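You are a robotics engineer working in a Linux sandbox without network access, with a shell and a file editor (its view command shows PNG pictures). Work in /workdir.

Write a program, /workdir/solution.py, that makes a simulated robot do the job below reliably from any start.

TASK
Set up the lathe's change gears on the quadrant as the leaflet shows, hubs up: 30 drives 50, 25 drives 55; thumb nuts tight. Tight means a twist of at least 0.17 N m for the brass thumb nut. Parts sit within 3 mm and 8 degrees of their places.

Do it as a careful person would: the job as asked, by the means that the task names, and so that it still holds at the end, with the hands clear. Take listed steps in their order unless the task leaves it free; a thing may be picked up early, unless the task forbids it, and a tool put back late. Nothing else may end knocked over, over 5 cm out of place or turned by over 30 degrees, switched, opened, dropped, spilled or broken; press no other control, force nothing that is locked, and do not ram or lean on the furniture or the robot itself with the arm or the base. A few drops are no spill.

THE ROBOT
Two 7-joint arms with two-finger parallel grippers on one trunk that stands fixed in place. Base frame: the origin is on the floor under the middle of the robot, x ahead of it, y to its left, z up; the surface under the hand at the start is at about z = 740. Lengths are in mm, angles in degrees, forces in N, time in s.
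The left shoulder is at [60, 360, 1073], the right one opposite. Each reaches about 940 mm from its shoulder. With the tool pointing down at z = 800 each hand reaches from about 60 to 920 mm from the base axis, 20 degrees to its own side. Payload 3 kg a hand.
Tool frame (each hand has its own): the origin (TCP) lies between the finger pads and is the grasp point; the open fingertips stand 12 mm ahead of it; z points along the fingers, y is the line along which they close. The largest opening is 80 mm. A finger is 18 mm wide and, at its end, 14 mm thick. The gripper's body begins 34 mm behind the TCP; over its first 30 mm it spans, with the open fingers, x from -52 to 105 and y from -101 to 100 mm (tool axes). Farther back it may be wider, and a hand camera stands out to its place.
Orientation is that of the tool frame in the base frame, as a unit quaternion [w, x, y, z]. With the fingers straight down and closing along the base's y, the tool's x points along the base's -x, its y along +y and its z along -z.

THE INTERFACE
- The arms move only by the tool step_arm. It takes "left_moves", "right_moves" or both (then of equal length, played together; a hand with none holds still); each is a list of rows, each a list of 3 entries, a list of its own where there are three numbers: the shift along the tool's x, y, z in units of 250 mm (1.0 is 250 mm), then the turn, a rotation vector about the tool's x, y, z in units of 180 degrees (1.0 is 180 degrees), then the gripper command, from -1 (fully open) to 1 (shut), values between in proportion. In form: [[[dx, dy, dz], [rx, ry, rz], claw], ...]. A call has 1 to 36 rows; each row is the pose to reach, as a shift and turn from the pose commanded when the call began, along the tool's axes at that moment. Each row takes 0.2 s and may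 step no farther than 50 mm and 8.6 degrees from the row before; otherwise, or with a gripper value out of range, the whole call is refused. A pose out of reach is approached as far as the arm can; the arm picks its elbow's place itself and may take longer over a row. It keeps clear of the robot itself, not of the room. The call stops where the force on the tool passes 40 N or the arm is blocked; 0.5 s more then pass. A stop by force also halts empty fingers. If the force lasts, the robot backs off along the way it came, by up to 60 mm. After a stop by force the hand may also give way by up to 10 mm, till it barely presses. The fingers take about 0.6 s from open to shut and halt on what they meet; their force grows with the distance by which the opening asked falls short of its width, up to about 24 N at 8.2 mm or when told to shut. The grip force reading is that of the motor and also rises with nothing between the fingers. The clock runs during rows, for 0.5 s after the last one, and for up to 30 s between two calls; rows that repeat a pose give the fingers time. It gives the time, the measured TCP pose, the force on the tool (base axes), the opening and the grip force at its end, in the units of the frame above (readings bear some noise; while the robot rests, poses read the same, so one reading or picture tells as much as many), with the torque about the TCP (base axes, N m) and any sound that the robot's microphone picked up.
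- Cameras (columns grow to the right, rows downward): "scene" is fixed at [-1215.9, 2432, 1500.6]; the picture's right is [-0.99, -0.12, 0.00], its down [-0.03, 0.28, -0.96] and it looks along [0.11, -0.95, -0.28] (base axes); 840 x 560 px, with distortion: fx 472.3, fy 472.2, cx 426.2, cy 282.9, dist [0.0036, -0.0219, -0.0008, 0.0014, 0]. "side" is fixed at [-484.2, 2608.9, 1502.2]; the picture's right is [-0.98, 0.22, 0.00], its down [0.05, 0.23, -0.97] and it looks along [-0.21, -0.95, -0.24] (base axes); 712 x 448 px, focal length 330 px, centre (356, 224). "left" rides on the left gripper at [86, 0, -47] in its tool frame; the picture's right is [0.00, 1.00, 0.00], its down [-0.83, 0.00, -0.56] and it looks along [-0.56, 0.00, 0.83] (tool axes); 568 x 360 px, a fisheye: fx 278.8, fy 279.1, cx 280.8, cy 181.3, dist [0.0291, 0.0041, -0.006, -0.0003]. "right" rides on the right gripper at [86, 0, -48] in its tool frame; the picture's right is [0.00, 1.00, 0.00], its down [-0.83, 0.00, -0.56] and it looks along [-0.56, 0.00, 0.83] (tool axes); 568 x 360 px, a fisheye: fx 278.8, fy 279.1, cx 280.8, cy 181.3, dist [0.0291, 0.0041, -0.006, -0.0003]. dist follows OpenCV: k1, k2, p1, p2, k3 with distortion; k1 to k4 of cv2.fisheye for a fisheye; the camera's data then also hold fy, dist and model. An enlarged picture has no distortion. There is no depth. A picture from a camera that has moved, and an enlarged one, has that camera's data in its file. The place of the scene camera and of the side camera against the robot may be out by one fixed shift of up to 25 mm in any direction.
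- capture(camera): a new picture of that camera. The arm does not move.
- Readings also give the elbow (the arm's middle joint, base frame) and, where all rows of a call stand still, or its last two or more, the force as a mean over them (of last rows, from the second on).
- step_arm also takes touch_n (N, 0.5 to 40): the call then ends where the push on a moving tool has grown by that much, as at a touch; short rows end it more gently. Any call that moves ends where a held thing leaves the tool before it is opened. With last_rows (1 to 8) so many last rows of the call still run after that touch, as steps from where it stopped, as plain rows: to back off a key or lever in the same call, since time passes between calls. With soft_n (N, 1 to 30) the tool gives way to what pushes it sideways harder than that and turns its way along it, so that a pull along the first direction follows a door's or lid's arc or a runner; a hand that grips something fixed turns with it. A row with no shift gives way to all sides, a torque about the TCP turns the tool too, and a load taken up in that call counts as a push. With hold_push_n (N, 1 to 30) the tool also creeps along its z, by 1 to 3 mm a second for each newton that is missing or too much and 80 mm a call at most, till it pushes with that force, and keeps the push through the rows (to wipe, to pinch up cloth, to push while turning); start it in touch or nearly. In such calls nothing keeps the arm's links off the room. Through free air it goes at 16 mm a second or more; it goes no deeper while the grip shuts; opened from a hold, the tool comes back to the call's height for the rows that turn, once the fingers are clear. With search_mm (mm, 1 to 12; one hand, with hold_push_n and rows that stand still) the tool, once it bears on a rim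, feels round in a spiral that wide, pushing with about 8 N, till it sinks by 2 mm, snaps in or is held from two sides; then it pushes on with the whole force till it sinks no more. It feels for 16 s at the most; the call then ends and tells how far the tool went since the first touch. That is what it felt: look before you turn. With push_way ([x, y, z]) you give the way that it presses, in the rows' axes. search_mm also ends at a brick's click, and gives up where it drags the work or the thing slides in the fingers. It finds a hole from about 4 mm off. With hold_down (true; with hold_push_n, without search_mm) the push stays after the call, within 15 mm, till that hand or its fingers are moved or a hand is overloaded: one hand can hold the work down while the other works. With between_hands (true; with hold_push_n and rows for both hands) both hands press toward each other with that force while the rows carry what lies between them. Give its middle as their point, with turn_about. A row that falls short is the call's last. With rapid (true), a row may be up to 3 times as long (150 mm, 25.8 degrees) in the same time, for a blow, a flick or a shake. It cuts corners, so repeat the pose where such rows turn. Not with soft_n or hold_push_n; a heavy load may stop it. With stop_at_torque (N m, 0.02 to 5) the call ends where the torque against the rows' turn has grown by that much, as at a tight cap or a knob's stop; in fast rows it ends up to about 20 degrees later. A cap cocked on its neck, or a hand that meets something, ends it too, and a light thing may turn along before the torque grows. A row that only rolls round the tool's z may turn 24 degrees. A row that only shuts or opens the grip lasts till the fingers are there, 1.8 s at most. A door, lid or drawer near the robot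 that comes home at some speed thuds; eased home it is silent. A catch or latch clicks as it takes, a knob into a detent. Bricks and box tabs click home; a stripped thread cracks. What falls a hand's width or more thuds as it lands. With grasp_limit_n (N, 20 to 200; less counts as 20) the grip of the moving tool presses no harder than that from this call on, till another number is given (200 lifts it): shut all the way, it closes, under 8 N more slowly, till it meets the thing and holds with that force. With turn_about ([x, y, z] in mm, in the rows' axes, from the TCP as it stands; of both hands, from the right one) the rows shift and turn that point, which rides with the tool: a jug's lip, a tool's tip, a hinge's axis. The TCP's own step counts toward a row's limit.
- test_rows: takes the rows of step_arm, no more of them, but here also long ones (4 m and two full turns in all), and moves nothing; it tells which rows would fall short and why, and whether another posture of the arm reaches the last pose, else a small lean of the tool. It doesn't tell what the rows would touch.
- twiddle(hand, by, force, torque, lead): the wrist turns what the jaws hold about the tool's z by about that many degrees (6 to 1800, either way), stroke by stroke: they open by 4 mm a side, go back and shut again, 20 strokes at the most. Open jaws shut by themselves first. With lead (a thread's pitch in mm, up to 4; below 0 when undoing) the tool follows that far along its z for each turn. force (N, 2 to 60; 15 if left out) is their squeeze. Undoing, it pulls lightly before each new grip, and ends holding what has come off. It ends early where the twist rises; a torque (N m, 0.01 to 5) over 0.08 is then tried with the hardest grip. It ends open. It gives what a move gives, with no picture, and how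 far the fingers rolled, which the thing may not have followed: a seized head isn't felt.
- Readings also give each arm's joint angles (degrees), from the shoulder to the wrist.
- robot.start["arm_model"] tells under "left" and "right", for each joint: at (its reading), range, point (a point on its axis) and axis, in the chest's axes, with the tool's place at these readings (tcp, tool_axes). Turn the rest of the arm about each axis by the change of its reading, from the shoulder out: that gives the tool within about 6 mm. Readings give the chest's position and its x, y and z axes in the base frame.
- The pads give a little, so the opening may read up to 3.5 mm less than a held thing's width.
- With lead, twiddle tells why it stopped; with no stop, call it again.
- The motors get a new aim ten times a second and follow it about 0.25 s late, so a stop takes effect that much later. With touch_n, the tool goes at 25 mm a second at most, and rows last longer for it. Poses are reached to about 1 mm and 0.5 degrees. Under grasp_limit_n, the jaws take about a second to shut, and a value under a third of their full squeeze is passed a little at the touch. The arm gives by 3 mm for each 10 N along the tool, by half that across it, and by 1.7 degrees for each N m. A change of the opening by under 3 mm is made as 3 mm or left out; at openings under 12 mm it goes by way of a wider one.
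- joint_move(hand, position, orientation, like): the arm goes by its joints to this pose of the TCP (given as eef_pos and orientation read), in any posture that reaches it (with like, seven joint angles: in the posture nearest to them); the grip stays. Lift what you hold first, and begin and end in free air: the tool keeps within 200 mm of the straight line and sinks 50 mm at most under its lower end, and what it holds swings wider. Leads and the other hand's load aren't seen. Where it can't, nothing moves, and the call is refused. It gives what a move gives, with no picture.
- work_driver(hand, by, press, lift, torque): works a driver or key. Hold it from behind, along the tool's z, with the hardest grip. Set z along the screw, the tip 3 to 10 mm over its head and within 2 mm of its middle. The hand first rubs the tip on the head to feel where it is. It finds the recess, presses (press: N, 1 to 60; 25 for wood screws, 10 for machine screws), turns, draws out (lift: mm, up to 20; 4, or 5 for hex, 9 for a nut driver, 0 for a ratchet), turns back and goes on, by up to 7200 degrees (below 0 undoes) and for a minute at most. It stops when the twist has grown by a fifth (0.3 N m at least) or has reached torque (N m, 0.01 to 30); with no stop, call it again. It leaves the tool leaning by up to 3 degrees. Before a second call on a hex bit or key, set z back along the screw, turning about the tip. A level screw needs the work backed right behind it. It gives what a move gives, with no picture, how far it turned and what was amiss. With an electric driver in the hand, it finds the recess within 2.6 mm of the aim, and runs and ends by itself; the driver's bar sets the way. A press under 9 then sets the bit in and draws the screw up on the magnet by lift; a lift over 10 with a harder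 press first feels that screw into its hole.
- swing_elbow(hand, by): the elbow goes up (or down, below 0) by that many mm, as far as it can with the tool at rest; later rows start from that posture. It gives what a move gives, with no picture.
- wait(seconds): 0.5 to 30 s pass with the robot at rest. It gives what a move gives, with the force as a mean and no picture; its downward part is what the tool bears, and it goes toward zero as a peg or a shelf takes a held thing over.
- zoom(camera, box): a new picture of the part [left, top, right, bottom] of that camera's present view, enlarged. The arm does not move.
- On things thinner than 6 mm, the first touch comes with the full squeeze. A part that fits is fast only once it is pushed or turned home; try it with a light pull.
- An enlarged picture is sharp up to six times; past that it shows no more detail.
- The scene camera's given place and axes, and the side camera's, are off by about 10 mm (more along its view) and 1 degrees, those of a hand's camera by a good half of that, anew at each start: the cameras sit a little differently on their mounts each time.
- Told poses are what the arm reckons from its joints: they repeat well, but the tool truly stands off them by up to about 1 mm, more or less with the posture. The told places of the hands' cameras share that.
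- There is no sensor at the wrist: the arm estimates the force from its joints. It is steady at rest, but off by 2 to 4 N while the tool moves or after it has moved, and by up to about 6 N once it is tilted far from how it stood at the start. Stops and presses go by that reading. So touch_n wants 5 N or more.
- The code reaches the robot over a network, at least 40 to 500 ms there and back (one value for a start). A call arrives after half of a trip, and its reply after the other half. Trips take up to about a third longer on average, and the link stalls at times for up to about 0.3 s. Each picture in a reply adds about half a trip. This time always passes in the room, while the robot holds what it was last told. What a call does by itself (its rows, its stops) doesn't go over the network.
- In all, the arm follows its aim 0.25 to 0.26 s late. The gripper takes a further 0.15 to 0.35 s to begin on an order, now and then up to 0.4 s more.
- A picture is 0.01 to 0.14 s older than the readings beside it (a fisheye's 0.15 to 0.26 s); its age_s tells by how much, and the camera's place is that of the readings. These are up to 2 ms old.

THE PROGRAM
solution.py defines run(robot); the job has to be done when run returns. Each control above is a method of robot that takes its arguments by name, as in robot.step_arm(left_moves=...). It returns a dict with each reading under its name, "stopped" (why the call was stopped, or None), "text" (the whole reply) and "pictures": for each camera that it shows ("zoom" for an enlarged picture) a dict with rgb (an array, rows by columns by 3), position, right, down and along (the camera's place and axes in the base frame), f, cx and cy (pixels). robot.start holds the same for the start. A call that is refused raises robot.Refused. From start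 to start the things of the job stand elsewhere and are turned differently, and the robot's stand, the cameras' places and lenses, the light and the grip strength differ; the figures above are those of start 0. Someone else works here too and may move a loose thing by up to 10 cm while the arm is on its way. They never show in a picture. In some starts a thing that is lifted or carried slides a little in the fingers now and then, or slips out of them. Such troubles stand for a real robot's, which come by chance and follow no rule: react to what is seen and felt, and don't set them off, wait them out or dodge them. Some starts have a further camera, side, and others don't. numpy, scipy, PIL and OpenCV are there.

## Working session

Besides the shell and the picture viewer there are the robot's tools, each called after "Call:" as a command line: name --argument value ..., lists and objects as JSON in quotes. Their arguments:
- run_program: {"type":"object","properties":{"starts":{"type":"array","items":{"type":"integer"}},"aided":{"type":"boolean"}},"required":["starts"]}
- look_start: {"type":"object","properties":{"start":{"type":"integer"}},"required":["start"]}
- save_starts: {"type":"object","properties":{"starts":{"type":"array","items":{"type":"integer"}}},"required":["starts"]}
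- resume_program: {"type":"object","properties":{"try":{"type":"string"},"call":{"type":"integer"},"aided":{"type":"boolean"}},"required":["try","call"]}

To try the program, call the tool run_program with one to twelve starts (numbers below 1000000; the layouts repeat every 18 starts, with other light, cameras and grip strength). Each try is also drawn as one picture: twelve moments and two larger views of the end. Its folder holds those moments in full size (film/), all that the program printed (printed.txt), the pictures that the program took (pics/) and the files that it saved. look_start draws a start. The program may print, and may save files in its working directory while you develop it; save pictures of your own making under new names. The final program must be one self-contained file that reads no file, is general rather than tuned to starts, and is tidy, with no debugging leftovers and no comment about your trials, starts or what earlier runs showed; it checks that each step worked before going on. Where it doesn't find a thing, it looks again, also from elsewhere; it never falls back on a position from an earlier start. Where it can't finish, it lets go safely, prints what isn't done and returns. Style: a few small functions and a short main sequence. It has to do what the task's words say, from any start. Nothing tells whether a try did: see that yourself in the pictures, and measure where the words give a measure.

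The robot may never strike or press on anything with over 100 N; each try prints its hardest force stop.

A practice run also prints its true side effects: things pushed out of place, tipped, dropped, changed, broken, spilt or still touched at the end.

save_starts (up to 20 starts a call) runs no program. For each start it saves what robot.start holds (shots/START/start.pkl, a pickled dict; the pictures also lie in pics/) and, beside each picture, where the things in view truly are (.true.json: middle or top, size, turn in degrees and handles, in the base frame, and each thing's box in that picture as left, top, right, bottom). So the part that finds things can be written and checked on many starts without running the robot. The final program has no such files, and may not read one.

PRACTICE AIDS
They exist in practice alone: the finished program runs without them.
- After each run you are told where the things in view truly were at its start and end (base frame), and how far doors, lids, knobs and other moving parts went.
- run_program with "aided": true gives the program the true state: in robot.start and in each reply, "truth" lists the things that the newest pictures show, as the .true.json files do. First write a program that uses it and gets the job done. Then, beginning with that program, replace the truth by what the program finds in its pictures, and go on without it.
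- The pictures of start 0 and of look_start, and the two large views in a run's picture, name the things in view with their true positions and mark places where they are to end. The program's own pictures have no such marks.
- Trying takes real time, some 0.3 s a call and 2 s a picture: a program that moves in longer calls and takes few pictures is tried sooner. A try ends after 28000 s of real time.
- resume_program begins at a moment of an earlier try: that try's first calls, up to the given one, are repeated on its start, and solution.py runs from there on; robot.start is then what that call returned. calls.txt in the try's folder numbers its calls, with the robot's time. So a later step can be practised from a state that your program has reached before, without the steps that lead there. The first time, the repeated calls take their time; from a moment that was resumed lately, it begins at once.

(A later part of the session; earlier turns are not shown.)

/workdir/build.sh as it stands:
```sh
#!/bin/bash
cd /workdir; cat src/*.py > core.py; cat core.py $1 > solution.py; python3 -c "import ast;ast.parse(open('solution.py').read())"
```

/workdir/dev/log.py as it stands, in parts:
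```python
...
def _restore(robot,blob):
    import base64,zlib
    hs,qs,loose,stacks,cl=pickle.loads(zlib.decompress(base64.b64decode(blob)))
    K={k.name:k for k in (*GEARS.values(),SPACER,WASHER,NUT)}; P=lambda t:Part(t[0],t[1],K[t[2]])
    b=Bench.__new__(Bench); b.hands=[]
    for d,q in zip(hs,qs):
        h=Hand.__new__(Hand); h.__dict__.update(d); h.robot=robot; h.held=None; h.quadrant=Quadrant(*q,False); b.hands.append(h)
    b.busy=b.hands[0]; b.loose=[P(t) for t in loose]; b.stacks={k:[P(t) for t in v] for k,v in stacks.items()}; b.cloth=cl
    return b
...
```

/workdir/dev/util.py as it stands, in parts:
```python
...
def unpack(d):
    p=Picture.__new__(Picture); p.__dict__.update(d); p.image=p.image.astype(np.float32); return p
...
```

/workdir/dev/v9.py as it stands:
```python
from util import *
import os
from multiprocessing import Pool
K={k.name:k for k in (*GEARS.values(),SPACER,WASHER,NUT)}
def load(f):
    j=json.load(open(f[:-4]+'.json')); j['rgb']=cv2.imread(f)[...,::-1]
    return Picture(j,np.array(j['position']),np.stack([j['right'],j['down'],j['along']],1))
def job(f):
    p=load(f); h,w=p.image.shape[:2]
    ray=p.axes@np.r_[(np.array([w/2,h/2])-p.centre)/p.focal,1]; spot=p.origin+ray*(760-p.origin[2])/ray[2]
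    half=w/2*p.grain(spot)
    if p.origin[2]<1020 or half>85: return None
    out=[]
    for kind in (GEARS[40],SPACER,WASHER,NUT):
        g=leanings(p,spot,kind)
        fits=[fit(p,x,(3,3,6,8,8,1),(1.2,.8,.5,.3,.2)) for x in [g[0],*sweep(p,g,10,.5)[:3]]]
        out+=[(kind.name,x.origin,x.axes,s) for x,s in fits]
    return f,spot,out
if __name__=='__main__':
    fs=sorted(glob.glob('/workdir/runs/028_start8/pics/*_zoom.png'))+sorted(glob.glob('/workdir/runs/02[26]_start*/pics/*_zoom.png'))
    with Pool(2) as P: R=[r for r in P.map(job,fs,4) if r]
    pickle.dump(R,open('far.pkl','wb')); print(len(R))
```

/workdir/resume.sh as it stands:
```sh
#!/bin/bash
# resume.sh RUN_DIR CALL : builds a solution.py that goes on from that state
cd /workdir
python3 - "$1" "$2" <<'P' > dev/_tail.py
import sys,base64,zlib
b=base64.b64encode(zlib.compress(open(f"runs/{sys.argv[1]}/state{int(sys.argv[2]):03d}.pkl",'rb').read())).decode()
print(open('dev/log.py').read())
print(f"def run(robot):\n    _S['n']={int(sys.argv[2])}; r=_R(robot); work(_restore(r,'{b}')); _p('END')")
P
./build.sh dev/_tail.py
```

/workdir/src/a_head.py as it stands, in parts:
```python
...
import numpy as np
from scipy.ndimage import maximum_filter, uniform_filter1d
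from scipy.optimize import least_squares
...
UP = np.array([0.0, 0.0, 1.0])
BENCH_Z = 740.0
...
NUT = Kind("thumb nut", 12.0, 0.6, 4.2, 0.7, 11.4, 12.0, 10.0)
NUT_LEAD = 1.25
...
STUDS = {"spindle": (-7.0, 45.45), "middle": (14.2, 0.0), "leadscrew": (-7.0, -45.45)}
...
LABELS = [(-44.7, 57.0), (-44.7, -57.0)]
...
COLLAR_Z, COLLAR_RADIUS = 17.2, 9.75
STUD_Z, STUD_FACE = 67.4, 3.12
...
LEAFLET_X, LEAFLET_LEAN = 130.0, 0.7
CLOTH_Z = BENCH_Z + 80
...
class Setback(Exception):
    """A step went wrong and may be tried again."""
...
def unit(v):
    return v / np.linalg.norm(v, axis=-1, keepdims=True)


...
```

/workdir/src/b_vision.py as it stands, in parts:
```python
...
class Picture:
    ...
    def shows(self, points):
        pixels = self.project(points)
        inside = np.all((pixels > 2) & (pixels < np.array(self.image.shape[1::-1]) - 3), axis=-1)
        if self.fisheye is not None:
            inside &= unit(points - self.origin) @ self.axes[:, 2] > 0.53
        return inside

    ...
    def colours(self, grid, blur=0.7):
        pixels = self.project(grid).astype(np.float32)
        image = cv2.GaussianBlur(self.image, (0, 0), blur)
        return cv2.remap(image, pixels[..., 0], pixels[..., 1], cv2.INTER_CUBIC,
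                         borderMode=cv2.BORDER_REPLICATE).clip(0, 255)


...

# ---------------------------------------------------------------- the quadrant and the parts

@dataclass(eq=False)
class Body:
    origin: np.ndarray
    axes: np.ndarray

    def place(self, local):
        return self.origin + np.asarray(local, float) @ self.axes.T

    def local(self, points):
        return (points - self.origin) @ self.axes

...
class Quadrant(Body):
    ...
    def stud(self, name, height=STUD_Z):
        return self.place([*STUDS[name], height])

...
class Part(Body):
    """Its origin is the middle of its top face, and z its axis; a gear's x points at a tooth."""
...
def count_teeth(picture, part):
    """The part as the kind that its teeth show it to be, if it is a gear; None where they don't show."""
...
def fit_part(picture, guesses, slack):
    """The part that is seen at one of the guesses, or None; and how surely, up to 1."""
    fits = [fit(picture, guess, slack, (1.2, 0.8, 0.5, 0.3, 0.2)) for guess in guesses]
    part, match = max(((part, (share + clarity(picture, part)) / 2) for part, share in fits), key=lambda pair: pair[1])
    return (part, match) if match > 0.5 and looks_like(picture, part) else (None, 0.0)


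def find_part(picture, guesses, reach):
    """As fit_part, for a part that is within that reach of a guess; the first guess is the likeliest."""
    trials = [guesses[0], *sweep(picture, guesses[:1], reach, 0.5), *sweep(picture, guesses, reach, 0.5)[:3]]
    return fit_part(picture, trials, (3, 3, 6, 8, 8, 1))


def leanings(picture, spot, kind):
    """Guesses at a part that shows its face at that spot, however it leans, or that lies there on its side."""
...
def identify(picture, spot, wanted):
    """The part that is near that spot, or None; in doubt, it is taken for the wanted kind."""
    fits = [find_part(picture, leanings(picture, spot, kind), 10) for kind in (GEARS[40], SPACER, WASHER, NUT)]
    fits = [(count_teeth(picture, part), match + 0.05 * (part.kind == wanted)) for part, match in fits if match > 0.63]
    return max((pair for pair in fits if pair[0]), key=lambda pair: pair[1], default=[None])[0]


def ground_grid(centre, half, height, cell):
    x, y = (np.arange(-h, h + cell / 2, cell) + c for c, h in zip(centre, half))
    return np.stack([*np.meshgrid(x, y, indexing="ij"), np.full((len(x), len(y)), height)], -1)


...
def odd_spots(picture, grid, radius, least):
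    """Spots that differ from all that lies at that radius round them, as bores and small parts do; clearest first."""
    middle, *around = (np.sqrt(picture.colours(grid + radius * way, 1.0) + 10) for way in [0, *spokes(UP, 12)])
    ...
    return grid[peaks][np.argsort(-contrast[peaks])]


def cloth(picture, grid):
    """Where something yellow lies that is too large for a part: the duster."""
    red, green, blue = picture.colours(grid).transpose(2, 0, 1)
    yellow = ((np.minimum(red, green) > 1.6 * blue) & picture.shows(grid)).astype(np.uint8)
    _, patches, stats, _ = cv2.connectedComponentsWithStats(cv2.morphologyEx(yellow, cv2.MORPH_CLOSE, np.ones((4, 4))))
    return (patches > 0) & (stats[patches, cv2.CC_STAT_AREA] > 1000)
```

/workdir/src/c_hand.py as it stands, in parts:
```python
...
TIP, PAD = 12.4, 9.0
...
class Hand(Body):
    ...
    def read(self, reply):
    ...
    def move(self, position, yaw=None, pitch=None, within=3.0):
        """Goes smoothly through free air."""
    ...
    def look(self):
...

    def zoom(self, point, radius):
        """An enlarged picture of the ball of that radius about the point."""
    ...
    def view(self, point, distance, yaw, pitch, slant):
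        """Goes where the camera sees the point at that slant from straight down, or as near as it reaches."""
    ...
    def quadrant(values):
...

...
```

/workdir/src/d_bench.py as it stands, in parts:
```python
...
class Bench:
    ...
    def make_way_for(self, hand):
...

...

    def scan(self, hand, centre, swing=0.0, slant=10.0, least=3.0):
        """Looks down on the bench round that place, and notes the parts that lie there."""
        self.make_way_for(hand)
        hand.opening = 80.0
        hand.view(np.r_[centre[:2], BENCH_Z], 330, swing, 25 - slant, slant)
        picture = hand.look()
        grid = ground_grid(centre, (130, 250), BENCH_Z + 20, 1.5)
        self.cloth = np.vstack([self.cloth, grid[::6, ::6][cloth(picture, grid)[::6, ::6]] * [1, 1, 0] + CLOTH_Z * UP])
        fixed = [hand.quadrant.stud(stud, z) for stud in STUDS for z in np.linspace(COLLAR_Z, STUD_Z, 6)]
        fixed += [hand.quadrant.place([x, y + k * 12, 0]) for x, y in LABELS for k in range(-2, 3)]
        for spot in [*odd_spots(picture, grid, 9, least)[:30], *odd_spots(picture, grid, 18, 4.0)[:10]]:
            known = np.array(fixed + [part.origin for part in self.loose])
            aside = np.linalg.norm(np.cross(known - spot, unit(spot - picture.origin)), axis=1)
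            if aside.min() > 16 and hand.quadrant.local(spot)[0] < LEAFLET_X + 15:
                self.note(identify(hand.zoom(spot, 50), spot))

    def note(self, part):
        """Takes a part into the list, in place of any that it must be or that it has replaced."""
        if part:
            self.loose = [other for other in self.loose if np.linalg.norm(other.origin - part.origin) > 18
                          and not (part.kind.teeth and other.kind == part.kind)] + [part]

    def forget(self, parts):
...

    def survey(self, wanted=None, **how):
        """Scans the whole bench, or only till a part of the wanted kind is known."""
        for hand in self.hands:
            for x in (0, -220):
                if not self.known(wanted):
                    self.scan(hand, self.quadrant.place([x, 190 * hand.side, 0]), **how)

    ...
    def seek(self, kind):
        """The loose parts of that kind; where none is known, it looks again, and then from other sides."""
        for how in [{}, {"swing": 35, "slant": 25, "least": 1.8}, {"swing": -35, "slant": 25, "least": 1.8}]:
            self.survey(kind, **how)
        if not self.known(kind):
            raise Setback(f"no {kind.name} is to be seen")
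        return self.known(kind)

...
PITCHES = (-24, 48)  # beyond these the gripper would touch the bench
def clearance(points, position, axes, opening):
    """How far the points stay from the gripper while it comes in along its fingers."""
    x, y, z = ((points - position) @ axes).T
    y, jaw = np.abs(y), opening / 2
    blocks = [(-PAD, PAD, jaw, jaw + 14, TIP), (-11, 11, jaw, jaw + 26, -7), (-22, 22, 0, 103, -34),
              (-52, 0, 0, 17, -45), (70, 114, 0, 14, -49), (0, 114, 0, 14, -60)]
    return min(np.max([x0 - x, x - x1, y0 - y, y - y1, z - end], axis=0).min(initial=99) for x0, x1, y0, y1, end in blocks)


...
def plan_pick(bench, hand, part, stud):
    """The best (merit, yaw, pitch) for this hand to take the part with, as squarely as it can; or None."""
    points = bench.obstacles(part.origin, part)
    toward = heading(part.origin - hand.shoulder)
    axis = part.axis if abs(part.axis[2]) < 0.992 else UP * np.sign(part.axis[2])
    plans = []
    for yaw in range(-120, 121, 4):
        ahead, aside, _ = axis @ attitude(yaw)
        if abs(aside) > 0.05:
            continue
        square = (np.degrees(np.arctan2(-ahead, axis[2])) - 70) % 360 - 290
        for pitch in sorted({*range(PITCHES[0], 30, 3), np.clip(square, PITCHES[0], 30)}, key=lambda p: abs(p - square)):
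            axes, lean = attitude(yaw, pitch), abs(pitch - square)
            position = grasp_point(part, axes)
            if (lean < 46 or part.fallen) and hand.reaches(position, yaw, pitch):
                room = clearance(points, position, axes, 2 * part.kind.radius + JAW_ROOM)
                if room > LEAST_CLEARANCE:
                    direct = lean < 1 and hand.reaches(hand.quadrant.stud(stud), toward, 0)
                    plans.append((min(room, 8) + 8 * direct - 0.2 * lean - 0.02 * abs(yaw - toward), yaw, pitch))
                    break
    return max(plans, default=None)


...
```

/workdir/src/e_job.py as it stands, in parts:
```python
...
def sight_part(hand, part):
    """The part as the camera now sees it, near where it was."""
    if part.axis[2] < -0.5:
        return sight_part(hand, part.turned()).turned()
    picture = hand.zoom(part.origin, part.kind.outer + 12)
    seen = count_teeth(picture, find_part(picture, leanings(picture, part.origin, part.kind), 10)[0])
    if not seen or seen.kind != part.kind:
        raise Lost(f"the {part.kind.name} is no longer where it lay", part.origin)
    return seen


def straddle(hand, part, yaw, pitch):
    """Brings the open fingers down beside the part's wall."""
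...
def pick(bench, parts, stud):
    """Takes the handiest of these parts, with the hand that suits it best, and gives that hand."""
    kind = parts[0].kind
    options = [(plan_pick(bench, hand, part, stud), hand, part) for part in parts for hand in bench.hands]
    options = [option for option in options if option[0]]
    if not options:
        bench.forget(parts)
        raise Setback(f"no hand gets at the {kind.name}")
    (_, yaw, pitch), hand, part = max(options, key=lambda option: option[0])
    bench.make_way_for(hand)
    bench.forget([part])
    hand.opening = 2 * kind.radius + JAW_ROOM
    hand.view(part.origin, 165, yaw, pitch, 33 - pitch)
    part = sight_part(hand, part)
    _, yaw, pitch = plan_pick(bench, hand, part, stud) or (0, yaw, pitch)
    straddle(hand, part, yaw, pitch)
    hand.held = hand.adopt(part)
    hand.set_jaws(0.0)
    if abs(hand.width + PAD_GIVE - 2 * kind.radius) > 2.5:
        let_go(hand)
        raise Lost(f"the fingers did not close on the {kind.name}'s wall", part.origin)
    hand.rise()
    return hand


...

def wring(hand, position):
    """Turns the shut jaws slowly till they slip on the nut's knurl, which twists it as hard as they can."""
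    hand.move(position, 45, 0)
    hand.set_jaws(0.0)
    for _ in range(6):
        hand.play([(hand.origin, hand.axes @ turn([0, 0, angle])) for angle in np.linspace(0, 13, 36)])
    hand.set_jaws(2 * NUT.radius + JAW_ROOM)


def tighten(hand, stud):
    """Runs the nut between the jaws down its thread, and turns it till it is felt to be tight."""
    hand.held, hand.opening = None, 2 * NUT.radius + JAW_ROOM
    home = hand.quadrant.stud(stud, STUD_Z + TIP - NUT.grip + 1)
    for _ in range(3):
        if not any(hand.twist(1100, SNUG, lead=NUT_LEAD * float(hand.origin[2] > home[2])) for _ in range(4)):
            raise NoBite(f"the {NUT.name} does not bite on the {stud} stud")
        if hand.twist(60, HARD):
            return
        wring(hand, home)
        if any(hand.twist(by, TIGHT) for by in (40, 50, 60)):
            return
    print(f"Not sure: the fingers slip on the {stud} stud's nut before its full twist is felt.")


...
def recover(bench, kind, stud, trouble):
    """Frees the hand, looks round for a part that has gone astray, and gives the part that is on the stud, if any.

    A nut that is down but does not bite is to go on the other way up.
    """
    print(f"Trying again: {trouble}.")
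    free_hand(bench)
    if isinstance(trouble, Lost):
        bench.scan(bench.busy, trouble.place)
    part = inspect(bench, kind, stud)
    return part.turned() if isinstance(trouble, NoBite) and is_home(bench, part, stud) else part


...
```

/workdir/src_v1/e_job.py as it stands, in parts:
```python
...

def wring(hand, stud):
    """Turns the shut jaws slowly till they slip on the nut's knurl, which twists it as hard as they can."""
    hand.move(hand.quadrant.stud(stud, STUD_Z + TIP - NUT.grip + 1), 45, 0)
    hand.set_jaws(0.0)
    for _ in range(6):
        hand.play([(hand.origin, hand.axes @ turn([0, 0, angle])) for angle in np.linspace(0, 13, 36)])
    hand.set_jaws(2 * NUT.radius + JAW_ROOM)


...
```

View /workdir/my/a.png

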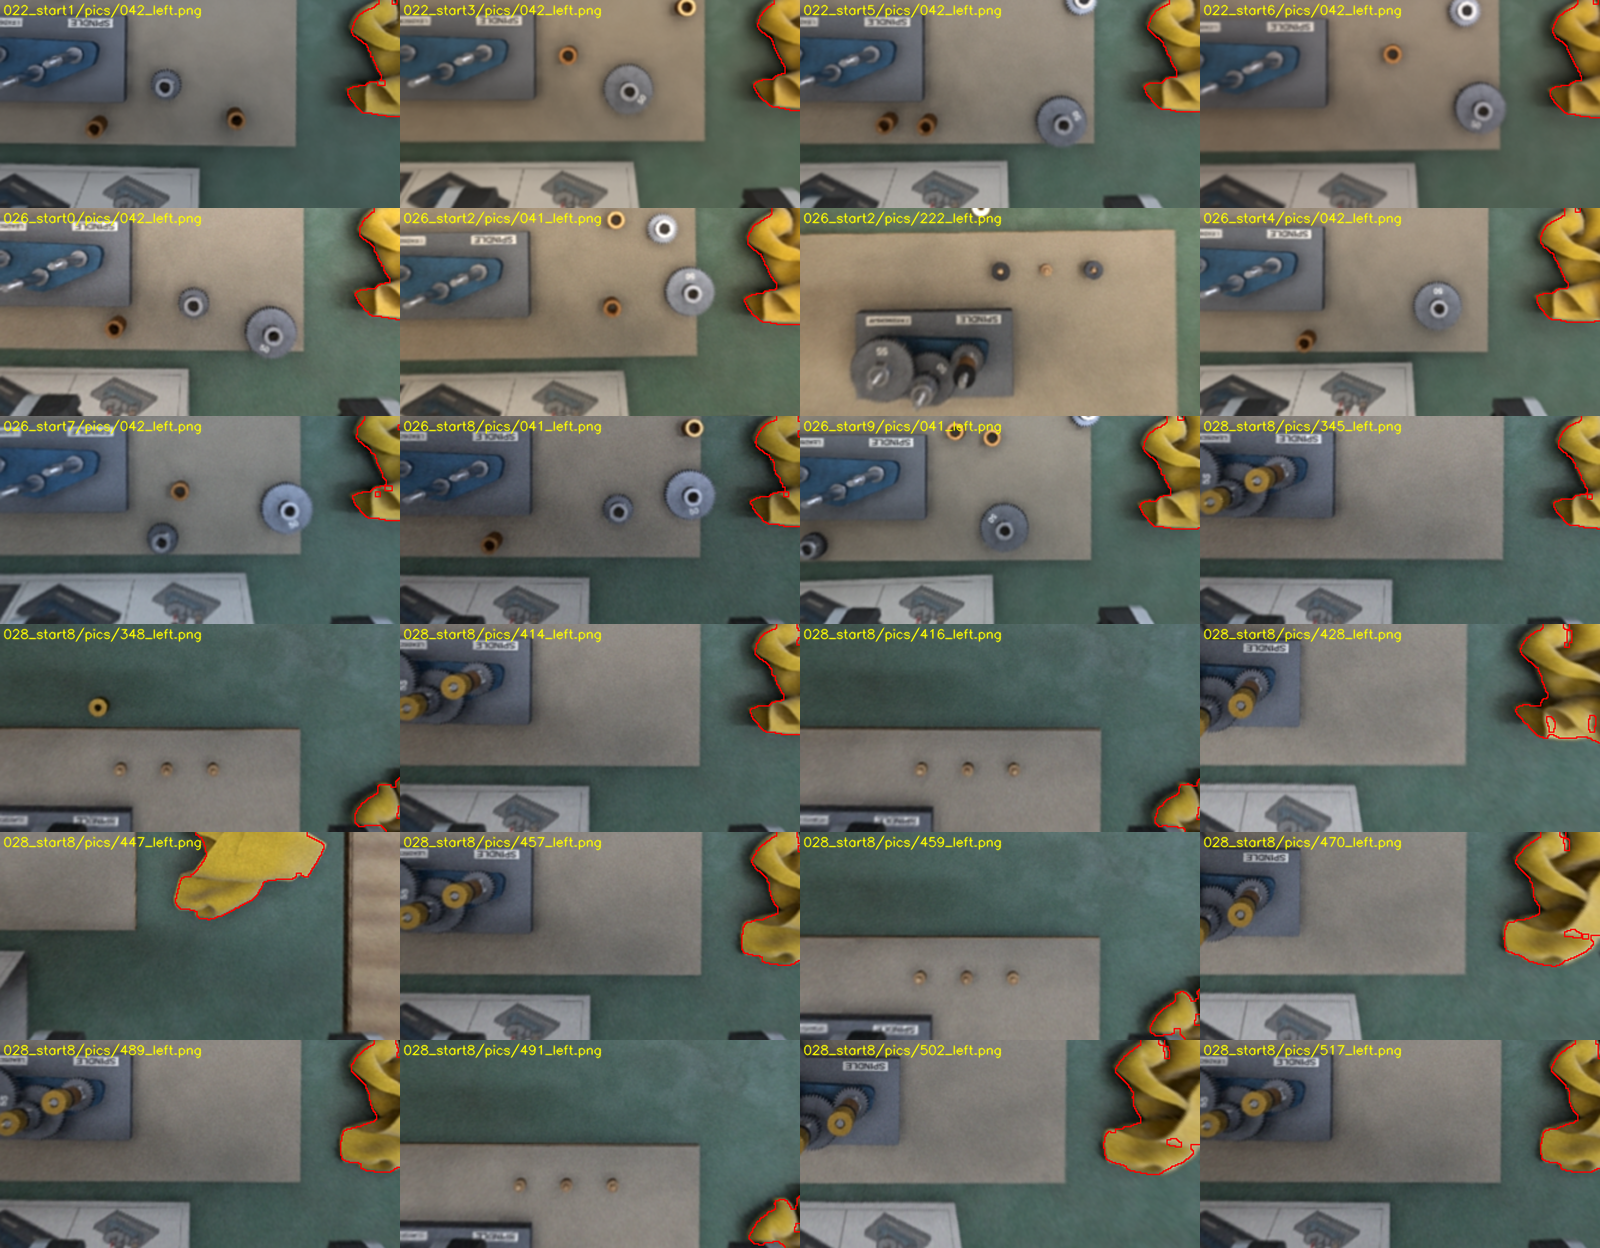

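```bash
cd /workdir && python3 - <<'P'
def sub(f,a,b):
    s=open(f).read(); assert s.count(a)==1,(f,a,s.count(a)); open(f,'w').write(s.replace(a,b))
A,B,C,D,E=['src/'+n for n in ('a_head.py','b_vision.py','c_hand.py','d_bench.py','e_job.py')]
s=open(B).read()
i=s.index('def cloth')
s=s[:i]+'''def cloth(picture, grid):
    """Where something yellow lies that is too large for a part: the duster."""
    red, green, blue = picture.colours(grid).transpose(2, 0, 1)
    yellow = (np.minimum(red, green) > 1.9 * blue) & picture.shows(grid)
    return binary_propagation(binary_erosion(yellow, np.ones((22, 22)), border_value=0), mask=yellow)


'''
open(B,'w').write(s)
sub(A,'import maximum_filter, uniform_filter1d','import binary_erosion, binary_propagation, maximum_filter, uniform_filter1d')
sub(B,', border_value=0','')
s=open(D).read()
i=s.index('    def scan('); j=s.index('    def note(')
s=s[:i]+'''    def scan(self, hand, centre, wanted=None, swing=0.0, slant=10.0, height=20.0, least=3.0):
        """Looks down on the bench round that place, and notes the parts that lie there at about that height."""
        self.make_way_for(hand)
        hand.opening = 80.0
        hand.view(np.r_[centre[:2], BENCH_Z], 330, swing, 25 - slant, slant)
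        picture = hand.look()
        grid = ground_grid(centre, (130, 250), BENCH_Z + height, 1.5)
        duster = grid[::6, ::6][cloth(picture, grid)[::6, ::6]]
        skipped = [*duster, *(hand.quadrant.stud(stud, z) for stud in STUDS for z in np.linspace(COLLAR_Z, STUD_Z, 6))]
        if not wanted:
            self.cloth = np.vstack([self.cloth, duster * [1, 1, 0] + CLOTH_Z * UP])
            skipped += [hand.quadrant.place([x, y + k * 12, 0]) for x, y in LABELS for k in range(-2, 3)]
        skipped += [part.origin for part in self.loose if part.kind == wanted or not part.fallen]
        for spot in [*odd_spots(picture, grid, 9, least)[:30], *odd_spots(picture, grid, 18, 4.0)[:10]]:
            aside = np.linalg.norm(np.cross(np.array(skipped) - spot, unit(spot - picture.origin)), axis=1)
            if aside.min() > 16 and hand.quadrant.local(spot)[0] < LEAFLET_X + 15:
                self.note(identify(hand.zoom(spot, 50), spot, wanted))
                skipped.append(spot)

'''+s[j:]
s=s.replace("self.scan(hand, self.quadrant.place([x, 190 * hand.side, 0]), **how)","self.scan(hand, self.quadrant.place([x, 190 * hand.side, 0]), wanted, *how)")
s=s.replace("def survey(self, wanted=None, **how):","def survey(self, wanted=None, how=()):")
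s=s.replace('''        for how in [{}, {"swing": 35, "slant": 25, "least": 1.8}, {"swing": -35, "slant": 25, "least": 1.8}]:
            self.survey(kind, **how)''','''        for how in [(), (35, 25, 35, 1.8), (-35, 25, 15, 1.8), (0, 15, 60, 1.8)]:
            self.survey(kind, how)''')
s=s.replace('''        for pitch in sorted({*range(PITCHES[0], 30, 3), np.clip(square, PITCHES[0], 30)}, key=lambda p: abs(p - square)):
''','''        pitches = {*range(PITCHES[0], 30, 3), np.clip(square, PITCHES[0], 30)}
        for pitch in sorted(pitches, key=lambda pitch: abs(pitch - square)):
''')
s=s.replace('''    return min(np.max([x0 - x, x - x1, y0 - y, y - y1, z - end], axis=0).min(initial=99) for x0, x1, y0, y1, end in blocks)''',
'''    return min(np.max([x0 - x, x - x1, y0 - y, y - y1, z - end], axis=0).min(initial=99)
               for x0, x1, y0, y1, end in blocks)''')
open(D,'w').write(s)
sub(E,'''    options = [(plan_pick(bench, hand, part, stud), hand, part) for part in parts for hand in bench.hands]
    options = [option for option in options if option[0]]
    if not options:
        bench.forget(parts)
        raise Setback(f"no hand gets at the {kind.name}")
''','''    options = [(plan_pick(bench, hand, part, stud) or (-np.linalg.norm(part.origin - hand.shoulder), 0, 0), hand, part)
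               for part in parts for hand in bench.hands]
''')
sub(E,'''    _, yaw, pitch = plan_pick(bench, hand, part, stud) or (0, yaw, pitch)
    straddle(hand, part, yaw, pitch)
''','''    plan = plan_pick(bench, hand, part, stud)
    if not plan:
        bench.note(part)
        raise Setback(f"the {hand.name} hand does not get at the {kind.name}")
    straddle(hand, part, *plan[1:])
''')
sub(E,'''    seen = count_teeth(picture, find_part(picture, leanings(picture, part.origin, part.kind), 10)[0])
    if not seen or seen.kind != part.kind:''','''    seen, match = find_part(picture, leanings(picture, part.origin, part.kind), 10)
    seen = count_teeth(picture, seen)
    if not seen or seen.kind != part.kind or match < 0.58:''')
sub(E,'lead=NUT_LEAD * float(hand.origin[2] > home[2])','lead=NUT_LEAD')
sub(E,'''    home = hand.quadrant.stud(stud, STUD_Z + TIP - NUT.grip + 1)
''','')
sub(E,'wring(hand, home)','wring(hand, stud)')
sub(E,'def wring(hand, position):','def wring(hand, stud):')
sub(E,'hand.move(position, 45, 0)','hand.move(hand.quadrant.stud(stud, STUD_Z + TIP - NUT.grip + 1), 45, 0)')
sub(E,'bench.scan(bench.busy, trouble.place)','bench.scan(bench.busy, trouble.place, kind)')
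P
./build.sh; awk 'length>120{print FILENAME": "FNR": "length}' src/*.py
cat > dev/v13.py <<'P'
from v9 import *
def j1(a):
    f,spot,_=a; p=load(f); r=identify(p,spot,NUT if '028' in f else None); return f,r and (r.kind.name,r.origin,r.axis)
def j2(f):
    d,e=pickle.load(open(f,'rb')); p=unpack(d)
    if e[3] is None: return None
    part=Part(*e[3],K[e[1]]); ctx='table' if part.origin[2]<775 else 'stud' if part.origin[2]<840 else 'hand'
    r,m=fit_part(p,[part],(0.3, 0.3, 2, 0.5, 0.5, 1)); return (e[1][-6:],ctx),m,f
if __name__=='__main__':
    R=pickle.load(open('far.pkl','rb')); rows={r[4]:r for r in pickle.load(open('rows.pkl','rb'))}
    with Pool(2) as P:
        for f,r in P.imap(j1,R,4):
            c=rows[f][0] if f in rows else 0
            if bool(r)!=(c>0.64) or r and r[2][2]<0.992: print(f[14:],round(c,2),r)
        S={}
        for r in P.imap(j2,sorted(glob.glob('/workdir/runs/02[268]_start*/p*_fit.pkl')),8):
            if r:
                S.setdefault(r[0],[]).append(r[1])
                if r[1]<0.55: print(r)
    for k,v in sorted(S.items()): print(k,len(v),np.percentile(v,[0,7,50,100]))
P
cd dev; time OMP_NUM_THREADS=1 OPENBLAS_NUM_THREADS=1 python3 v13.py
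```

```text
028_start8/pics/407_zoom.png 0.65 ('thumb nut', array([428.97, -84.8 , 751.16]), array([-1.  , -0.01, -0.04]))
022_start3/pics/053_zoom.png 0.88 ('30 tooth gear', array([519.04, 211.06, 762.49]), array([-0.4 , -0.02,  0.92]))
022_start3/pics/056_zoom.png 0.85 ('thumb nut', array([516.32, 116.55, 753.48]), array([-0.46,  0.01,  0.89]))
022_start6/pics/067_zoom.png 0.77 ('thumb nut', array([ 519.4 , -124.83,  760.33]), array([-0.31,  0.28,  0.91]))
(('washer', 'stud'), 0.0, '/workdir/runs/026_start2/p190_fit.pkl')
(('washer', 'stud'), 0.0, '/workdir/runs/026_start2/p192_fit.pkl')
('h gear', 'hand') 83 [0.78 0.83 0.86 0.91]
('h gear', 'stud') 40 [0.63 0.66 0.71 0.79]
('h gear', 'table') 43 [0.79 0.89 0.92 0.94]
('mb nut', 'hand') 66 [0.8  0.82 0.86 0.9 ]
('mb nut', 'stud') 33 [0.8  0.84 0.86 0.87]
('mb nut', 'table') 38 [0.59 0.82 0.87 0.92]
('spacer', 'hand') 40 [0.79 0.8  0.83 0.86]
('spacer', 'stud') 20 [0.69 0.7  0.75 0.82]
('spacer', 'table') 21 [0.92 0.93 0.95 0.97]
('washer', 'hand') 61 [0.72 0.78 0.81 0.87]
('washer', 'stud') 32 [0.   0.68 0.75 0.82]
('washer', 'table') 32 [0.87 0.89 0.91 0.95]
real	4m28.175s
user	8m31.997s
sys	0m4.335s
```

```bash
cd /workdir && sed -i 's/match > 0.63\]/match > SURE]/; s/match < 0.58:/match < SURE:/' src/b_vision.py src/e_job.py && python3 - <<'P'
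s=open('src/b_vision.py').read()
s=s.replace("# ---------------------------------------------------------------- the quadrant and the parts\n\n","# ---------------------------------------------------------------- the quadrant and the parts\n\nSURE = 0.62  # the least match for a loose part\n\n\n")
open('src/b_vision.py','w').write(s)
P
./resume.sh 026_start8 241
```

```text
(no output)
```

Call:
resume_program --try "026_start8" --call 241

```text
start 8: the program ran to its end; ended at 1213 s after 61 calls; force stops 0; side effects: none; picture: runs/029_start8/film.png
truly, at the start (base frame, mm): twenty five tooth gear middle [777.0, -125.0, 757.0], turned 101.0 degrees; thirty tooth gear middle [739.0, 266.0, 757.0], turned -165.0 degrees; fifty tooth gear middle [720.0, 358.0, 757.0], turned 103.0 degrees; fifty five tooth gear middle [769.0, -253.0, 757.0], turned 167.0 degrees; bronze spacer middle [781.0, 105.0, 757.0], turned 77.0 degrees; bronze spacer middle [634.0, 359.0, 757.0], turned 103.0 degrees; black stud washer middle [585.0, 260.0, 759.0], turned -90.0 degrees; black stud washer middle [585.0, 200.0, 759.0], turned -90.0 degrees; black stud washer middle [585.0, 140.0, 759.0], turned -90.0 degrees; brass thumb nut middle [542.0, 112.0, 755.0], turned 119.0 degrees; brass thumb nut middle [506.0, -70.0, 746.0], turned -43.0 degrees; brass thumb nut middle [543.0, 56.0, 755.0], turned 40.0 degrees; forty tooth gear middle [645.0, -195.0, 757.0], turned -90.0 degrees; gear quadrant middle [690.0, 55.0, 790.0], turned -90.0 degrees; gear kit board middle [670.0, 55.0, 751.0], turned -90.0 degrees
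truly, at the end (base frame, mm): twenty five tooth gear middle [704.0, 55.0, 806.0], turned 79.0 degrees; thirty tooth gear middle [683.0, 101.0, 789.0], turned -158.0 degrees; fifty tooth gear middle [704.0, 55.0, 789.0], turned 52.0 degrees; fifty five tooth gear middle [683.0, 10.0, 806.0], turned 169.0 degrees; bronze spacer middle [683.0, 101.0, 806.0], turned 97.0 degrees; black stud washer middle [683.0, 9.0, 817.0], turned -79.0 degrees; black stud washer middle [704.0, 55.0, 817.0], turned -79.0 degrees; black stud washer middle [683.0, 101.0, 817.0], turned -140.0 degrees; brass thumb nut middle [704.0, 55.0, 825.0], turned 25.0 degrees; brass thumb nut middle [684.0, 101.0, 825.0], turned -69.0 degrees; brass thumb nut middle [683.0, 10.0, 825.0], turned -51.0 degrees; forty tooth gear middle [645.0, -195.0, 757.0], turned -90.0 degrees; yellow duster middle [678.0, 525.0, 766.0], its own corners [[653.0, 480.0, 741.0], [568.0, 539.0, 744.0], [713.0, 518.0, 810.0], [729.0, 438.0, 747.0]], 19% lying open; gear leaflet middle [928.0, 18.0, 873.0], turned -90.0 degrees; gear quadrant middle [690.0, 55.0, 790.0], turned -91.0 degrees
rque': 0.1, 'lead': 1.25} 900.0
[257 853s]    * twiddle right [704.4, 55.5, 835.4] [-1.3, -1.0, -0.2] 35.8 the twist at the wrist rose to the torque asked for [] {'hand': 'right', 'by': 1100, 'torque': 0.1, 'lead': 1.25} 286.0
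[258 861s]    * twiddle right [704.7, 55.5, 835.4] [-1.3, -1.7, -0.7] 35.8  [] {'hand': 'right', 'by': 60, 'torque': 0.27} 60.0
[267 915s] wring [703.9  55.5 833.8]
[268 928s]    * twiddle right [704.2, 55.3, 833.9] [-1.9, 0.1, -0.8] 37.0 the twist at the wrist rose to the torque asked for [] {'hand': 'right', 'by': 40, 'torque': 0.18} 17.0
[271 933s]   fit thumb nut [704.75  55.32 831.13] ax [-0.01  0.    1.  ] ph 0.0 0.83
[271 933s] INSPECT middle thumb nut [ 0.62 -0.14  0.53]
[271 933s] == STEP thumb nut leadscrew
[273 938s]   fit thumb nut [543.18  57.05 760.79] ax [ 0.01 -0.02  1.  ] ph 0.1 0.9
[276 944s] feel 0.8 [543.2   56.99 763.38] off [0.1  0.41 0.62] F [-1.1, 0.6, -0.2]
[278 949s] picked right yaw 92 pitch 0 w 23.0 thumb nut [0.33 0.11 3.21] ax [ 0.03 -0.   -1.  ] ph -88.3
[279 949s]   fit thumb nut [543.42  56.41 863.31] ax [-0.01  0.    1.  ] ph 0.1 0.87
[279 949s] hold thumb nut [ 0.59 -0.29  2.49] ax [ 0.  0. -1.] ph -88.3 w 23.0
[279 949s] plan_place 4
[281 954s] sight [ 0.17  0.08 -0.13] -0.36
[282 954s]   fit thumb nut [682.45  11.05 862.53] ax [-0. -0.  1.] ph -87.4 0.86
[282 954s] hold thumb nut [ 0.66 -0.21  2.47] ax [ 0.01  0.   -1.  ] ph -88.3 w 22.7
[284 958s] feel 2.6 [683.61  10.4  839.14] off [ 0.39 -0.5   2.56] F [-3.9, -1.9, 3.4]
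[285 1027s]    * twiddle right [683.1, 10.2, 838.4] [-1.6, -0.8, -1.4] 35.8  [] {'hand': 'right', 'by': 1100, 'torque': 0.1, 'lead': 1.25} 990.0
[286 1094s]    * twiddle right [682.9, 10.1, 835.6] [-0.8, 0.1, -1.1] 35.8  [] {'hand': 'right', 'by': 1100, 'torque': 0.1, 'lead': 1.25} 900.0
[287 1131s]    * twiddle right [683.1, 10.3, 834.4] [-1.7, -0.4, -0.2] 35.8 the twist at the wrist rose to the torque asked for [] {'hand': 'right', 'by': 1100, 'torque': 0.1, 'lead': 1.25} 262.0
[288 1139s]    * twiddle right [683.4, 10.1, 834.5] [-1.5, 0.3, -0.6] 35.8  [] {'hand': 'right', 'by': 60, 'torque': 0.27} 60.0
[297 1193s] wring [682.6  10.2 834.1]
[298 1205s]    * twiddle right [682.1, 10.5, 834.3] [-1.6, -0.7, -0.8] 35.8 the twist at the wrist rose to the torque asked for [] {'hand': 'right', 'by': 40, 'torque': 0.18} 2.0
[301 1208s]   fit thumb nut [683.21   9.88 831.37] ax [-0.01 -0.    1.  ] ph -0.0 0.85
[301 1208s] INSPECT leadscrew thumb nut [ 0.2  -0.11  0.77]
[302 1213s] END
```

```bash
cd /workdir && head -8 runs/029_start8/printed.txt | cut -c1-170; ls runs/028_start8/state*; ./resume.sh 028_start8 289
```

```text
[241 0s] == STEP thumb nut middle
[243 658s]   fit thumb nut [542.2  112.08 762.3 ] ax [0.01 0.01 1.  ] ph -0.0 0.87
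[246 664s] feel 0.5 [542.21 112.11 764.81] off [ 0.29  0.29 -0.21] F [-1.5, -0.3, -1.0]
[248 668s] picked right yaw 84 pitch 0 w 23.1 thumb nut [0.35 0.27 2.3 ] ax [-0.01 -0.01 -1.  ] ph -96.2
[249 668s]   fit thumb nut [542.96 112.34 862.81] ax [0. 0. 1.] ph -0.0 0.85
[249 668s] hold thumb nut [-0.27 -0.22  3.49] ax [ 0. -0. -1.] ph -96.2 w 23.1
[249 668s] plan_place -4
[251 673s] sight [0.24 0.12 0.01] -0.3
runs/028_start8/state241.pkl
runs/028_start8/state289.pkl
```

Call:
resume_program --try "028_start8" --call 289

```text
start 8: the program ran to its end; ended at 1097 s after 47 calls; force stops 0; side effects: none; picture: runs/030_start8/film.png
truly, at the start (base frame, mm): twenty five tooth gear middle [777.0, -125.0, 757.0], turned 101.0 degrees; thirty tooth gear middle [739.0, 266.0, 757.0], turned -165.0 degrees; fifty tooth gear middle [720.0, 358.0, 757.0], turned 103.0 degrees; fifty five tooth gear middle [769.0, -253.0, 757.0], turned 167.0 degrees; bronze spacer middle [781.0, 105.0, 757.0], turned 77.0 degrees; bronze spacer middle [634.0, 359.0, 757.0], turned 103.0 degrees; black stud washer middle [585.0, 260.0, 759.0], turned -90.0 degrees; black stud washer middle [585.0, 200.0, 759.0], turned -90.0 degrees; black stud washer middle [585.0, 140.0, 759.0], turned -90.0 degrees; brass thumb nut middle [542.0, 112.0, 755.0], turned 119.0 degrees; brass thumb nut middle [506.0, -70.0, 746.0], turned -43.0 degrees; brass thumb nut middle [543.0, 56.0, 755.0], turned 40.0 degrees; forty tooth gear middle [645.0, -195.0, 757.0], turned -90.0 degrees; gear quadrant middle [690.0, 55.0, 790.0], turned -90.0 degrees; gear kit board middle [670.0, 55.0, 751.0], turned -90.0 degrees
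truly, at the end (base frame, mm): twenty five tooth gear middle [704.0, 55.0, 806.0], turned 79.0 degrees; thirty tooth gear middle [683.0, 101.0, 789.0], turned -158.0 degrees; fifty tooth gear middle [704.0, 55.0, 789.0], turned 52.0 degrees; fifty five tooth gear middle [683.0, 10.0, 806.0], turned 170.0 degrees; bronze spacer middle [683.0, 101.0, 806.0], turned 97.0 degrees; black stud washer middle [683.0, 9.0, 817.0], turned -79.0 degrees; black stud washer middle [704.0, 55.0, 817.0], turned -74.0 degrees; black stud washer middle [683.0, 101.0, 817.0], turned -140.0 degrees; brass thumb nut middle [683.0, 10.0, 825.0], turned 38.0 degrees; brass thumb nut middle [683.0, 101.0, 825.0], turned -69.0 degrees; brass thumb nut middle [543.0, 56.0, 755.0], turned 40.0 degrees; forty tooth gear middle [645.0, -195.0, 757.0], turned -90.0 degrees; yellow duster middle [678.0, 525.0, 766.0], its own corners [[653.0, 480.0, 741.0], [568.0, 539.0, 744.0], [713.0, 518.0, 810.0], [729.0, 438.0, 747.0]], 19% lying open; gear leaflet middle [928.0, 18.0, 873.0], turned -90.0 degrees; gear quadrant middle [690.0, 55.0, 790.0], turned -90.0 degrees
[289 0s] == STEP thumb nut leadscrew
[292 791s]   fit None 0.0
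Trying again: the thumb nut is no longer where it lay.
[296 795s]   id [539.55 111.21 760.  ] thumb nut [541.23 112.37 760.39] ax [-0.01  0.    1.  ] ph -0.1
[297 795s]   id [542.55  55.71 760.  ] thumb nut [543.12  56.42 760.71] ax [-0.01  0.01  1.  ] ph 0.0
[298 795s]   id [577.05 192.21 760.  ] None
[299 795s]   id [575.55 250.71 760.  ] None
[300 795s]   id [574.05 136.71 760.  ] None
[302 810s]   fit None 0.0
[304 813s]   fit None 0.0
[304 813s] INSPECT leadscrew thumb nut None
[307 822s]   fit thumb nut [541.64 113.13 760.55] ax [-0.   -0.02  1.  ] ph 0.0 0.89
[310 828s] feel 0.6 [541.64 113.06 763.15] off [0.06 0.14 0.55] F [-1.7, -0.4, -0.4]
[312 832s] picked right yaw 80 pitch 0 w 22.8 thumb nut [0.07 0.04 3.16] ax [ 0.03 -0.   -1.  ] ph -100.0
[313 832s]   fit thumb nut [541.23 112.84 862.76] ax [0. 0. 1.] ph 0.0 0.84
[313 832s] hold thumb nut [ 0.4  -0.31  2.65] ax [ 0. -0. -1.] ph -100.0 w 22.8
[313 832s] plan_place 4
[315 837s] sight [ 0.18 -0.06 -0.07] -0.18
[316 837s]   fit thumb nut [683.54  10.09 864.23] ax [-0.01  0.    1.  ] ph -75.8 0.83
[316 837s] hold thumb nut [ 0.49 -0.27  2.57] ax [ 0.  0. -1.] ph -100.0 w 22.8
[318 842s] feel 2.5 [683.58  10.27 839.29] off [ 0.02 -0.07  2.51] F [-1.4, -0.8, 4.5]
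[319 912s]    * twiddle right [682.8, 10.2, 840.2] [-0.8, -0.8, -1.0] 35.8  [] {'hand': 'right', 'by': 1100, 'torque': 0.1, 'lead': 1.25} 990.0
[320 980s]    * twiddle right [682.8, 10.0, 837.6] [-0.4, -0.1, -0.2] 35.8  [] {'hand': 'right', 'by': 1100, 'torque': 0.1, 'lead': 1.25} 900.0
[321 1014s]    * twiddle right [682.9, 9.8, 837.4] [-1.8, -0.1, -1.3] 35.8 the twist at the wrist rose to the torque asked for [] {'hand': 'right', 'by': 1100, 'torque': 0.1, 'lead': 1.25} 261.0
[322 1022s]    * twiddle right [683.2, 9.7, 837.6] [-1.5, -0.6, -0.6] 35.7  [] {'hand': 'right', 'by': 60, 'torque': 0.27} 60.0
[331 1076s] wring [683.    9.9 834. ]
[332 1088s]    * twiddle right [683.2, 9.7, 833.9] [-0.4, -0.6, -0.7] 35.8 the twist at the wrist rose to the torque asked for [] {'hand': 'right', 'by': 40, 'torque': 0.18} 2.0
[335 1093s]   fit thumb nut [683.2    9.82 831.32] ax [-0.01 -0.    1.  ] ph 0.0 0.86
[335 1093s] INSPECT leadscrew thumb nut [ 0.22 -0.16  0.72]
[336 1097s] END
```

```bash
cd /workdir; sed -n '236,246p' runs/026_start8/calls.txt; echo; sed -n '236,246p;283,292p' runs/028_start8/calls.txt; wc -l runs/026_start8/calls.txt runs/028_start8/calls.txt; grep -n -E "^\[(23[5-9]|24[0-3]) " runs/026_start8/printed.txt | cut -c1-150; awk '$2>968 && $2<985' runs/028_start8/calls.txt
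```

```text
236 632.6 s step_arm
237 634.5 s step_arm
238 647.9 s twiddle
239 649.4 s step_arm
240 652.7 s step_arm
241 652.8 s zoom
242 657.9 s step_arm
243 658.0 s zoom
244 659.9 s step_arm
245 661.6 s step_arm
246 663.7 s step_arm

236 632.6 s step_arm
237 634.5 s step_arm
238 647.9 s twiddle
239 649.4 s step_arm
240 652.7 s step_arm
241 652.8 s zoom
242 657.4 s step_arm
243 657.6 s zoom
244 659.5 s step_arm
245 661.2 s step_arm
246 663.3 s step_arm
283 932.8 s step_arm
284 934.5 s step_arm
285 949.1 s twiddle
286 971.1 s twiddle
287 972.6 s step_arm
288 975.1 s step_arm
289 975.3 s zoom
290 977.3 s step_arm
291 977.5 s zoom
292 980.6 s step_arm
  317 runs/026_start8/calls.txt
  543 runs/028_start8/calls.txt
  860 total
149:[237 634s] wring [682.8 101.3 834.4]
150:[238 648s]    * twiddle right [682.7, 101.8, 834.6] [-0.8, 0.1, -0.2] 37.0 the twist at the wrist rose to the torque asked for [] {'hand': 'right'
151:[241 653s]   fit thumb nut [683.06 101.03 831.71] ax [-0.  0.  1.] ph 0.0 0.84
152:[241 653s] INSPECT spindle thumb nut [0.07 0.14 1.11]
153:[241 653s] == STEP thumb nut middle
154:[243 658s]   fit thumb nut [542.15 113.11 760.68] ax [ 0.   -0.02  1.  ] ph 0.1 0.79
286 971.1 s twiddle
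287 972.6 s step_arm
288 975.1 s step_arm
289 975.3 s zoom
290 977.3 s step_arm
291 977.5 s zoom
292 980.6 s step_arm
293 980.8 s zoom
```

```bash
cd /workdir && sed -i 's/h.quadrant=Quadrant(\*q,False); b.hands.append(h)/h.quadrant=Quadrant(*q,False); h.read(robot.start); b.hands.append(h)/' dev/log.py && ./resume.sh 026_start8 241
```

```text
(no output)
```

Call:
resume_program --try "026_start8" --call 253

```text
start 8: the program ran to its end; ended at 1238 s after 61 calls; force stops 0; side effects: none; picture: runs/031_start8/film.png
truly, at the start (base frame, mm): twenty five tooth gear middle [777.0, -125.0, 757.0], turned 101.0 degrees; thirty tooth gear middle [739.0, 266.0, 757.0], turned -165.0 degrees; fifty tooth gear middle [720.0, 358.0, 757.0], turned 103.0 degrees; fifty five tooth gear middle [769.0, -253.0, 757.0], turned 167.0 degrees; bronze spacer middle [781.0, 105.0, 757.0], turned 77.0 degrees; bronze spacer middle [634.0, 359.0, 757.0], turned 103.0 degrees; black stud washer middle [585.0, 260.0, 759.0], turned -90.0 degrees; black stud washer middle [585.0, 200.0, 759.0], turned -90.0 degrees; black stud washer middle [585.0, 140.0, 759.0], turned -90.0 degrees; brass thumb nut middle [542.0, 112.0, 755.0], turned 119.0 degrees; brass thumb nut middle [506.0, -70.0, 746.0], turned -43.0 degrees; brass thumb nut middle [543.0, 56.0, 755.0], turned 40.0 degrees; forty tooth gear middle [645.0, -195.0, 757.0], turned -90.0 degrees; gear quadrant middle [690.0, 55.0, 790.0], turned -90.0 degrees; gear kit board middle [670.0, 55.0, 751.0], turned -90.0 degrees
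truly, at the end (base frame, mm): twenty five tooth gear middle [704.0, 55.0, 806.0], turned 79.0 degrees; thirty tooth gear middle [683.0, 101.0, 789.0], turned -158.0 degrees; fifty tooth gear middle [704.0, 55.0, 789.0], turned 52.0 degrees; fifty five tooth gear middle [683.0, 10.0, 806.0], turned 169.0 degrees; bronze spacer middle [683.0, 101.0, 806.0], turned 97.0 degrees; black stud washer middle [683.0, 9.0, 817.0], turned -79.0 degrees; black stud washer middle [704.0, 55.0, 817.0], turned -79.0 degrees; black stud washer middle [683.0, 101.0, 817.0], turned -140.0 degrees; brass thumb nut middle [704.0, 55.0, 825.0], turned 32.0 degrees; brass thumb nut middle [683.0, 101.0, 825.0], turned -69.0 degrees; brass thumb nut middle [682.0, 10.0, 825.0], turned -51.0 degrees; forty tooth gear middle [645.0, -195.0, 757.0], turned -90.0 degrees; yellow duster middle [678.0, 525.0, 766.0], its own corners [[653.0, 480.0, 741.0], [568.0, 539.0, 744.0], [713.0, 518.0, 810.0], [729.0, 438.0, 747.0]], 19% lying open; gear leaflet middle [928.0, 18.0, 873.0], turned -90.0 degrees; gear quadrant middle [690.0, 55.0, 790.0], turned -91.0 degrees
ght', 'by': 1100, 'torque': 0.1, 'lead': 1.25} 900.0
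[257 875s]    * twiddle right [704.6, 55.8, 833.9] [-1.2, -0.2, -0.3] 35.8 the twist at the wrist rose to the torque asked for [] {'hand': 'right', 'by': 1100, 'torque': 0.1, 'lead': 1.25} 262.0
[258 883s]    * twiddle right [704.2, 55.4, 833.9] [-1.1, 0.4, -1.1] 35.8  [] {'hand': 'right', 'by': 60, 'torque': 0.27} 60.0
[267 937s] wring [704.3  55.2 834.6]
[268 950s]    * twiddle right [704.3, 55.2, 834.4] [-1.8, -0.7, -0.7] 37.0 the twist at the wrist rose to the torque asked for [] {'hand': 'right', 'by': 40, 'torque': 0.18} 11.0
[271 954s]   fit thumb nut [704.75  55.54 831.05] ax [-0.01  0.    1.  ] ph -0.0 0.86
[271 954s] INSPECT middle thumb nut [0.58 0.08 0.45]
[271 954s] == STEP thumb nut leadscrew
[273 960s]   fit thumb nut [543.27  57.42 760.62] ax [ 0.01 -0.02  1.  ] ph 0.0 0.87
[276 966s] feel 1.1 [543.3   57.37 763.22] off [ 0.2   1.03 -0.32] F [-0.9, -0.8, -0.6]
[278 970s] picked right yaw 92 pitch 0 w 23.0 thumb nut [0.98 0.25 2.27] ax [ 0.02 -0.   -1.  ] ph -88.1
[279 970s]   fit thumb nut [544.49  56.52 863.96] ax [0. 0. 1.] ph 0.0 0.87
[279 970s] hold thumb nut [ 1.19 -0.27  1.93] ax [-0.  0. -1.] ph -88.1 w 23.0
[279 970s] plan_place 4
[281 975s] sight [0.05 0.09 0.13] -0.37
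[282 975s]   fit thumb nut [681.79   9.85 863.97] ax [-0.  0.  1.] ph -87.9 0.84
[282 975s] hold thumb nut [ 1.34 -0.25  1.83] ax [-0.  0. -1.] ph -88.1 w 23.0
[284 980s] feel 2.3 [684.14  10.5  838.76] off [ 0.56 -0.3   2.24] F [0.1, -3.2, 4.3]
[285 1050s]    * twiddle right [682.7, 10.0, 837.4] [-2.3, 0.3, -1.3] 35.8  [] {'hand': 'right', 'by': 1100, 'torque': 0.1, 'lead': 1.25} 990.0
[286 1118s]    * twiddle right [682.8, 10.3, 835.0] [-1.9, -0.5, -1.6] 35.8  [] {'hand': 'right', 'by': 1100, 'torque': 0.1, 'lead': 1.25} 900.0
[287 1154s]    * twiddle right [682.6, 9.8, 833.7] [-2.4, -0.1, 0.0] 35.8 the twist at the wrist rose to the torque asked for [] {'hand': 'right', 'by': 1100, 'torque': 0.1, 'lead': 1.25} 261.0
[288 1163s]    * twiddle right [682.6, 10.3, 833.5] [-1.5, -0.2, -1.2] 35.8  [] {'hand': 'right', 'by': 60, 'torque': 0.27} 60.0
[297 1217s] wring [682.9  10.2 834.5]
[298 1229s]    * twiddle right [682.4, 10.5, 834.7] [-2.1, -0.2, -0.8] 35.8 the twist at the wrist rose to the torque asked for [] {'hand': 'right', 'by': 40, 'torque': 0.18} 2.0
[301 1233s]   fit thumb nut [683.13  10.22 831.35] ax [-0.01  0.    1.  ] ph 0.0 0.86
[301 1233s] INSPECT leadscrew thumb nut [0.19 0.19 0.75]
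[302 1238s] END
```

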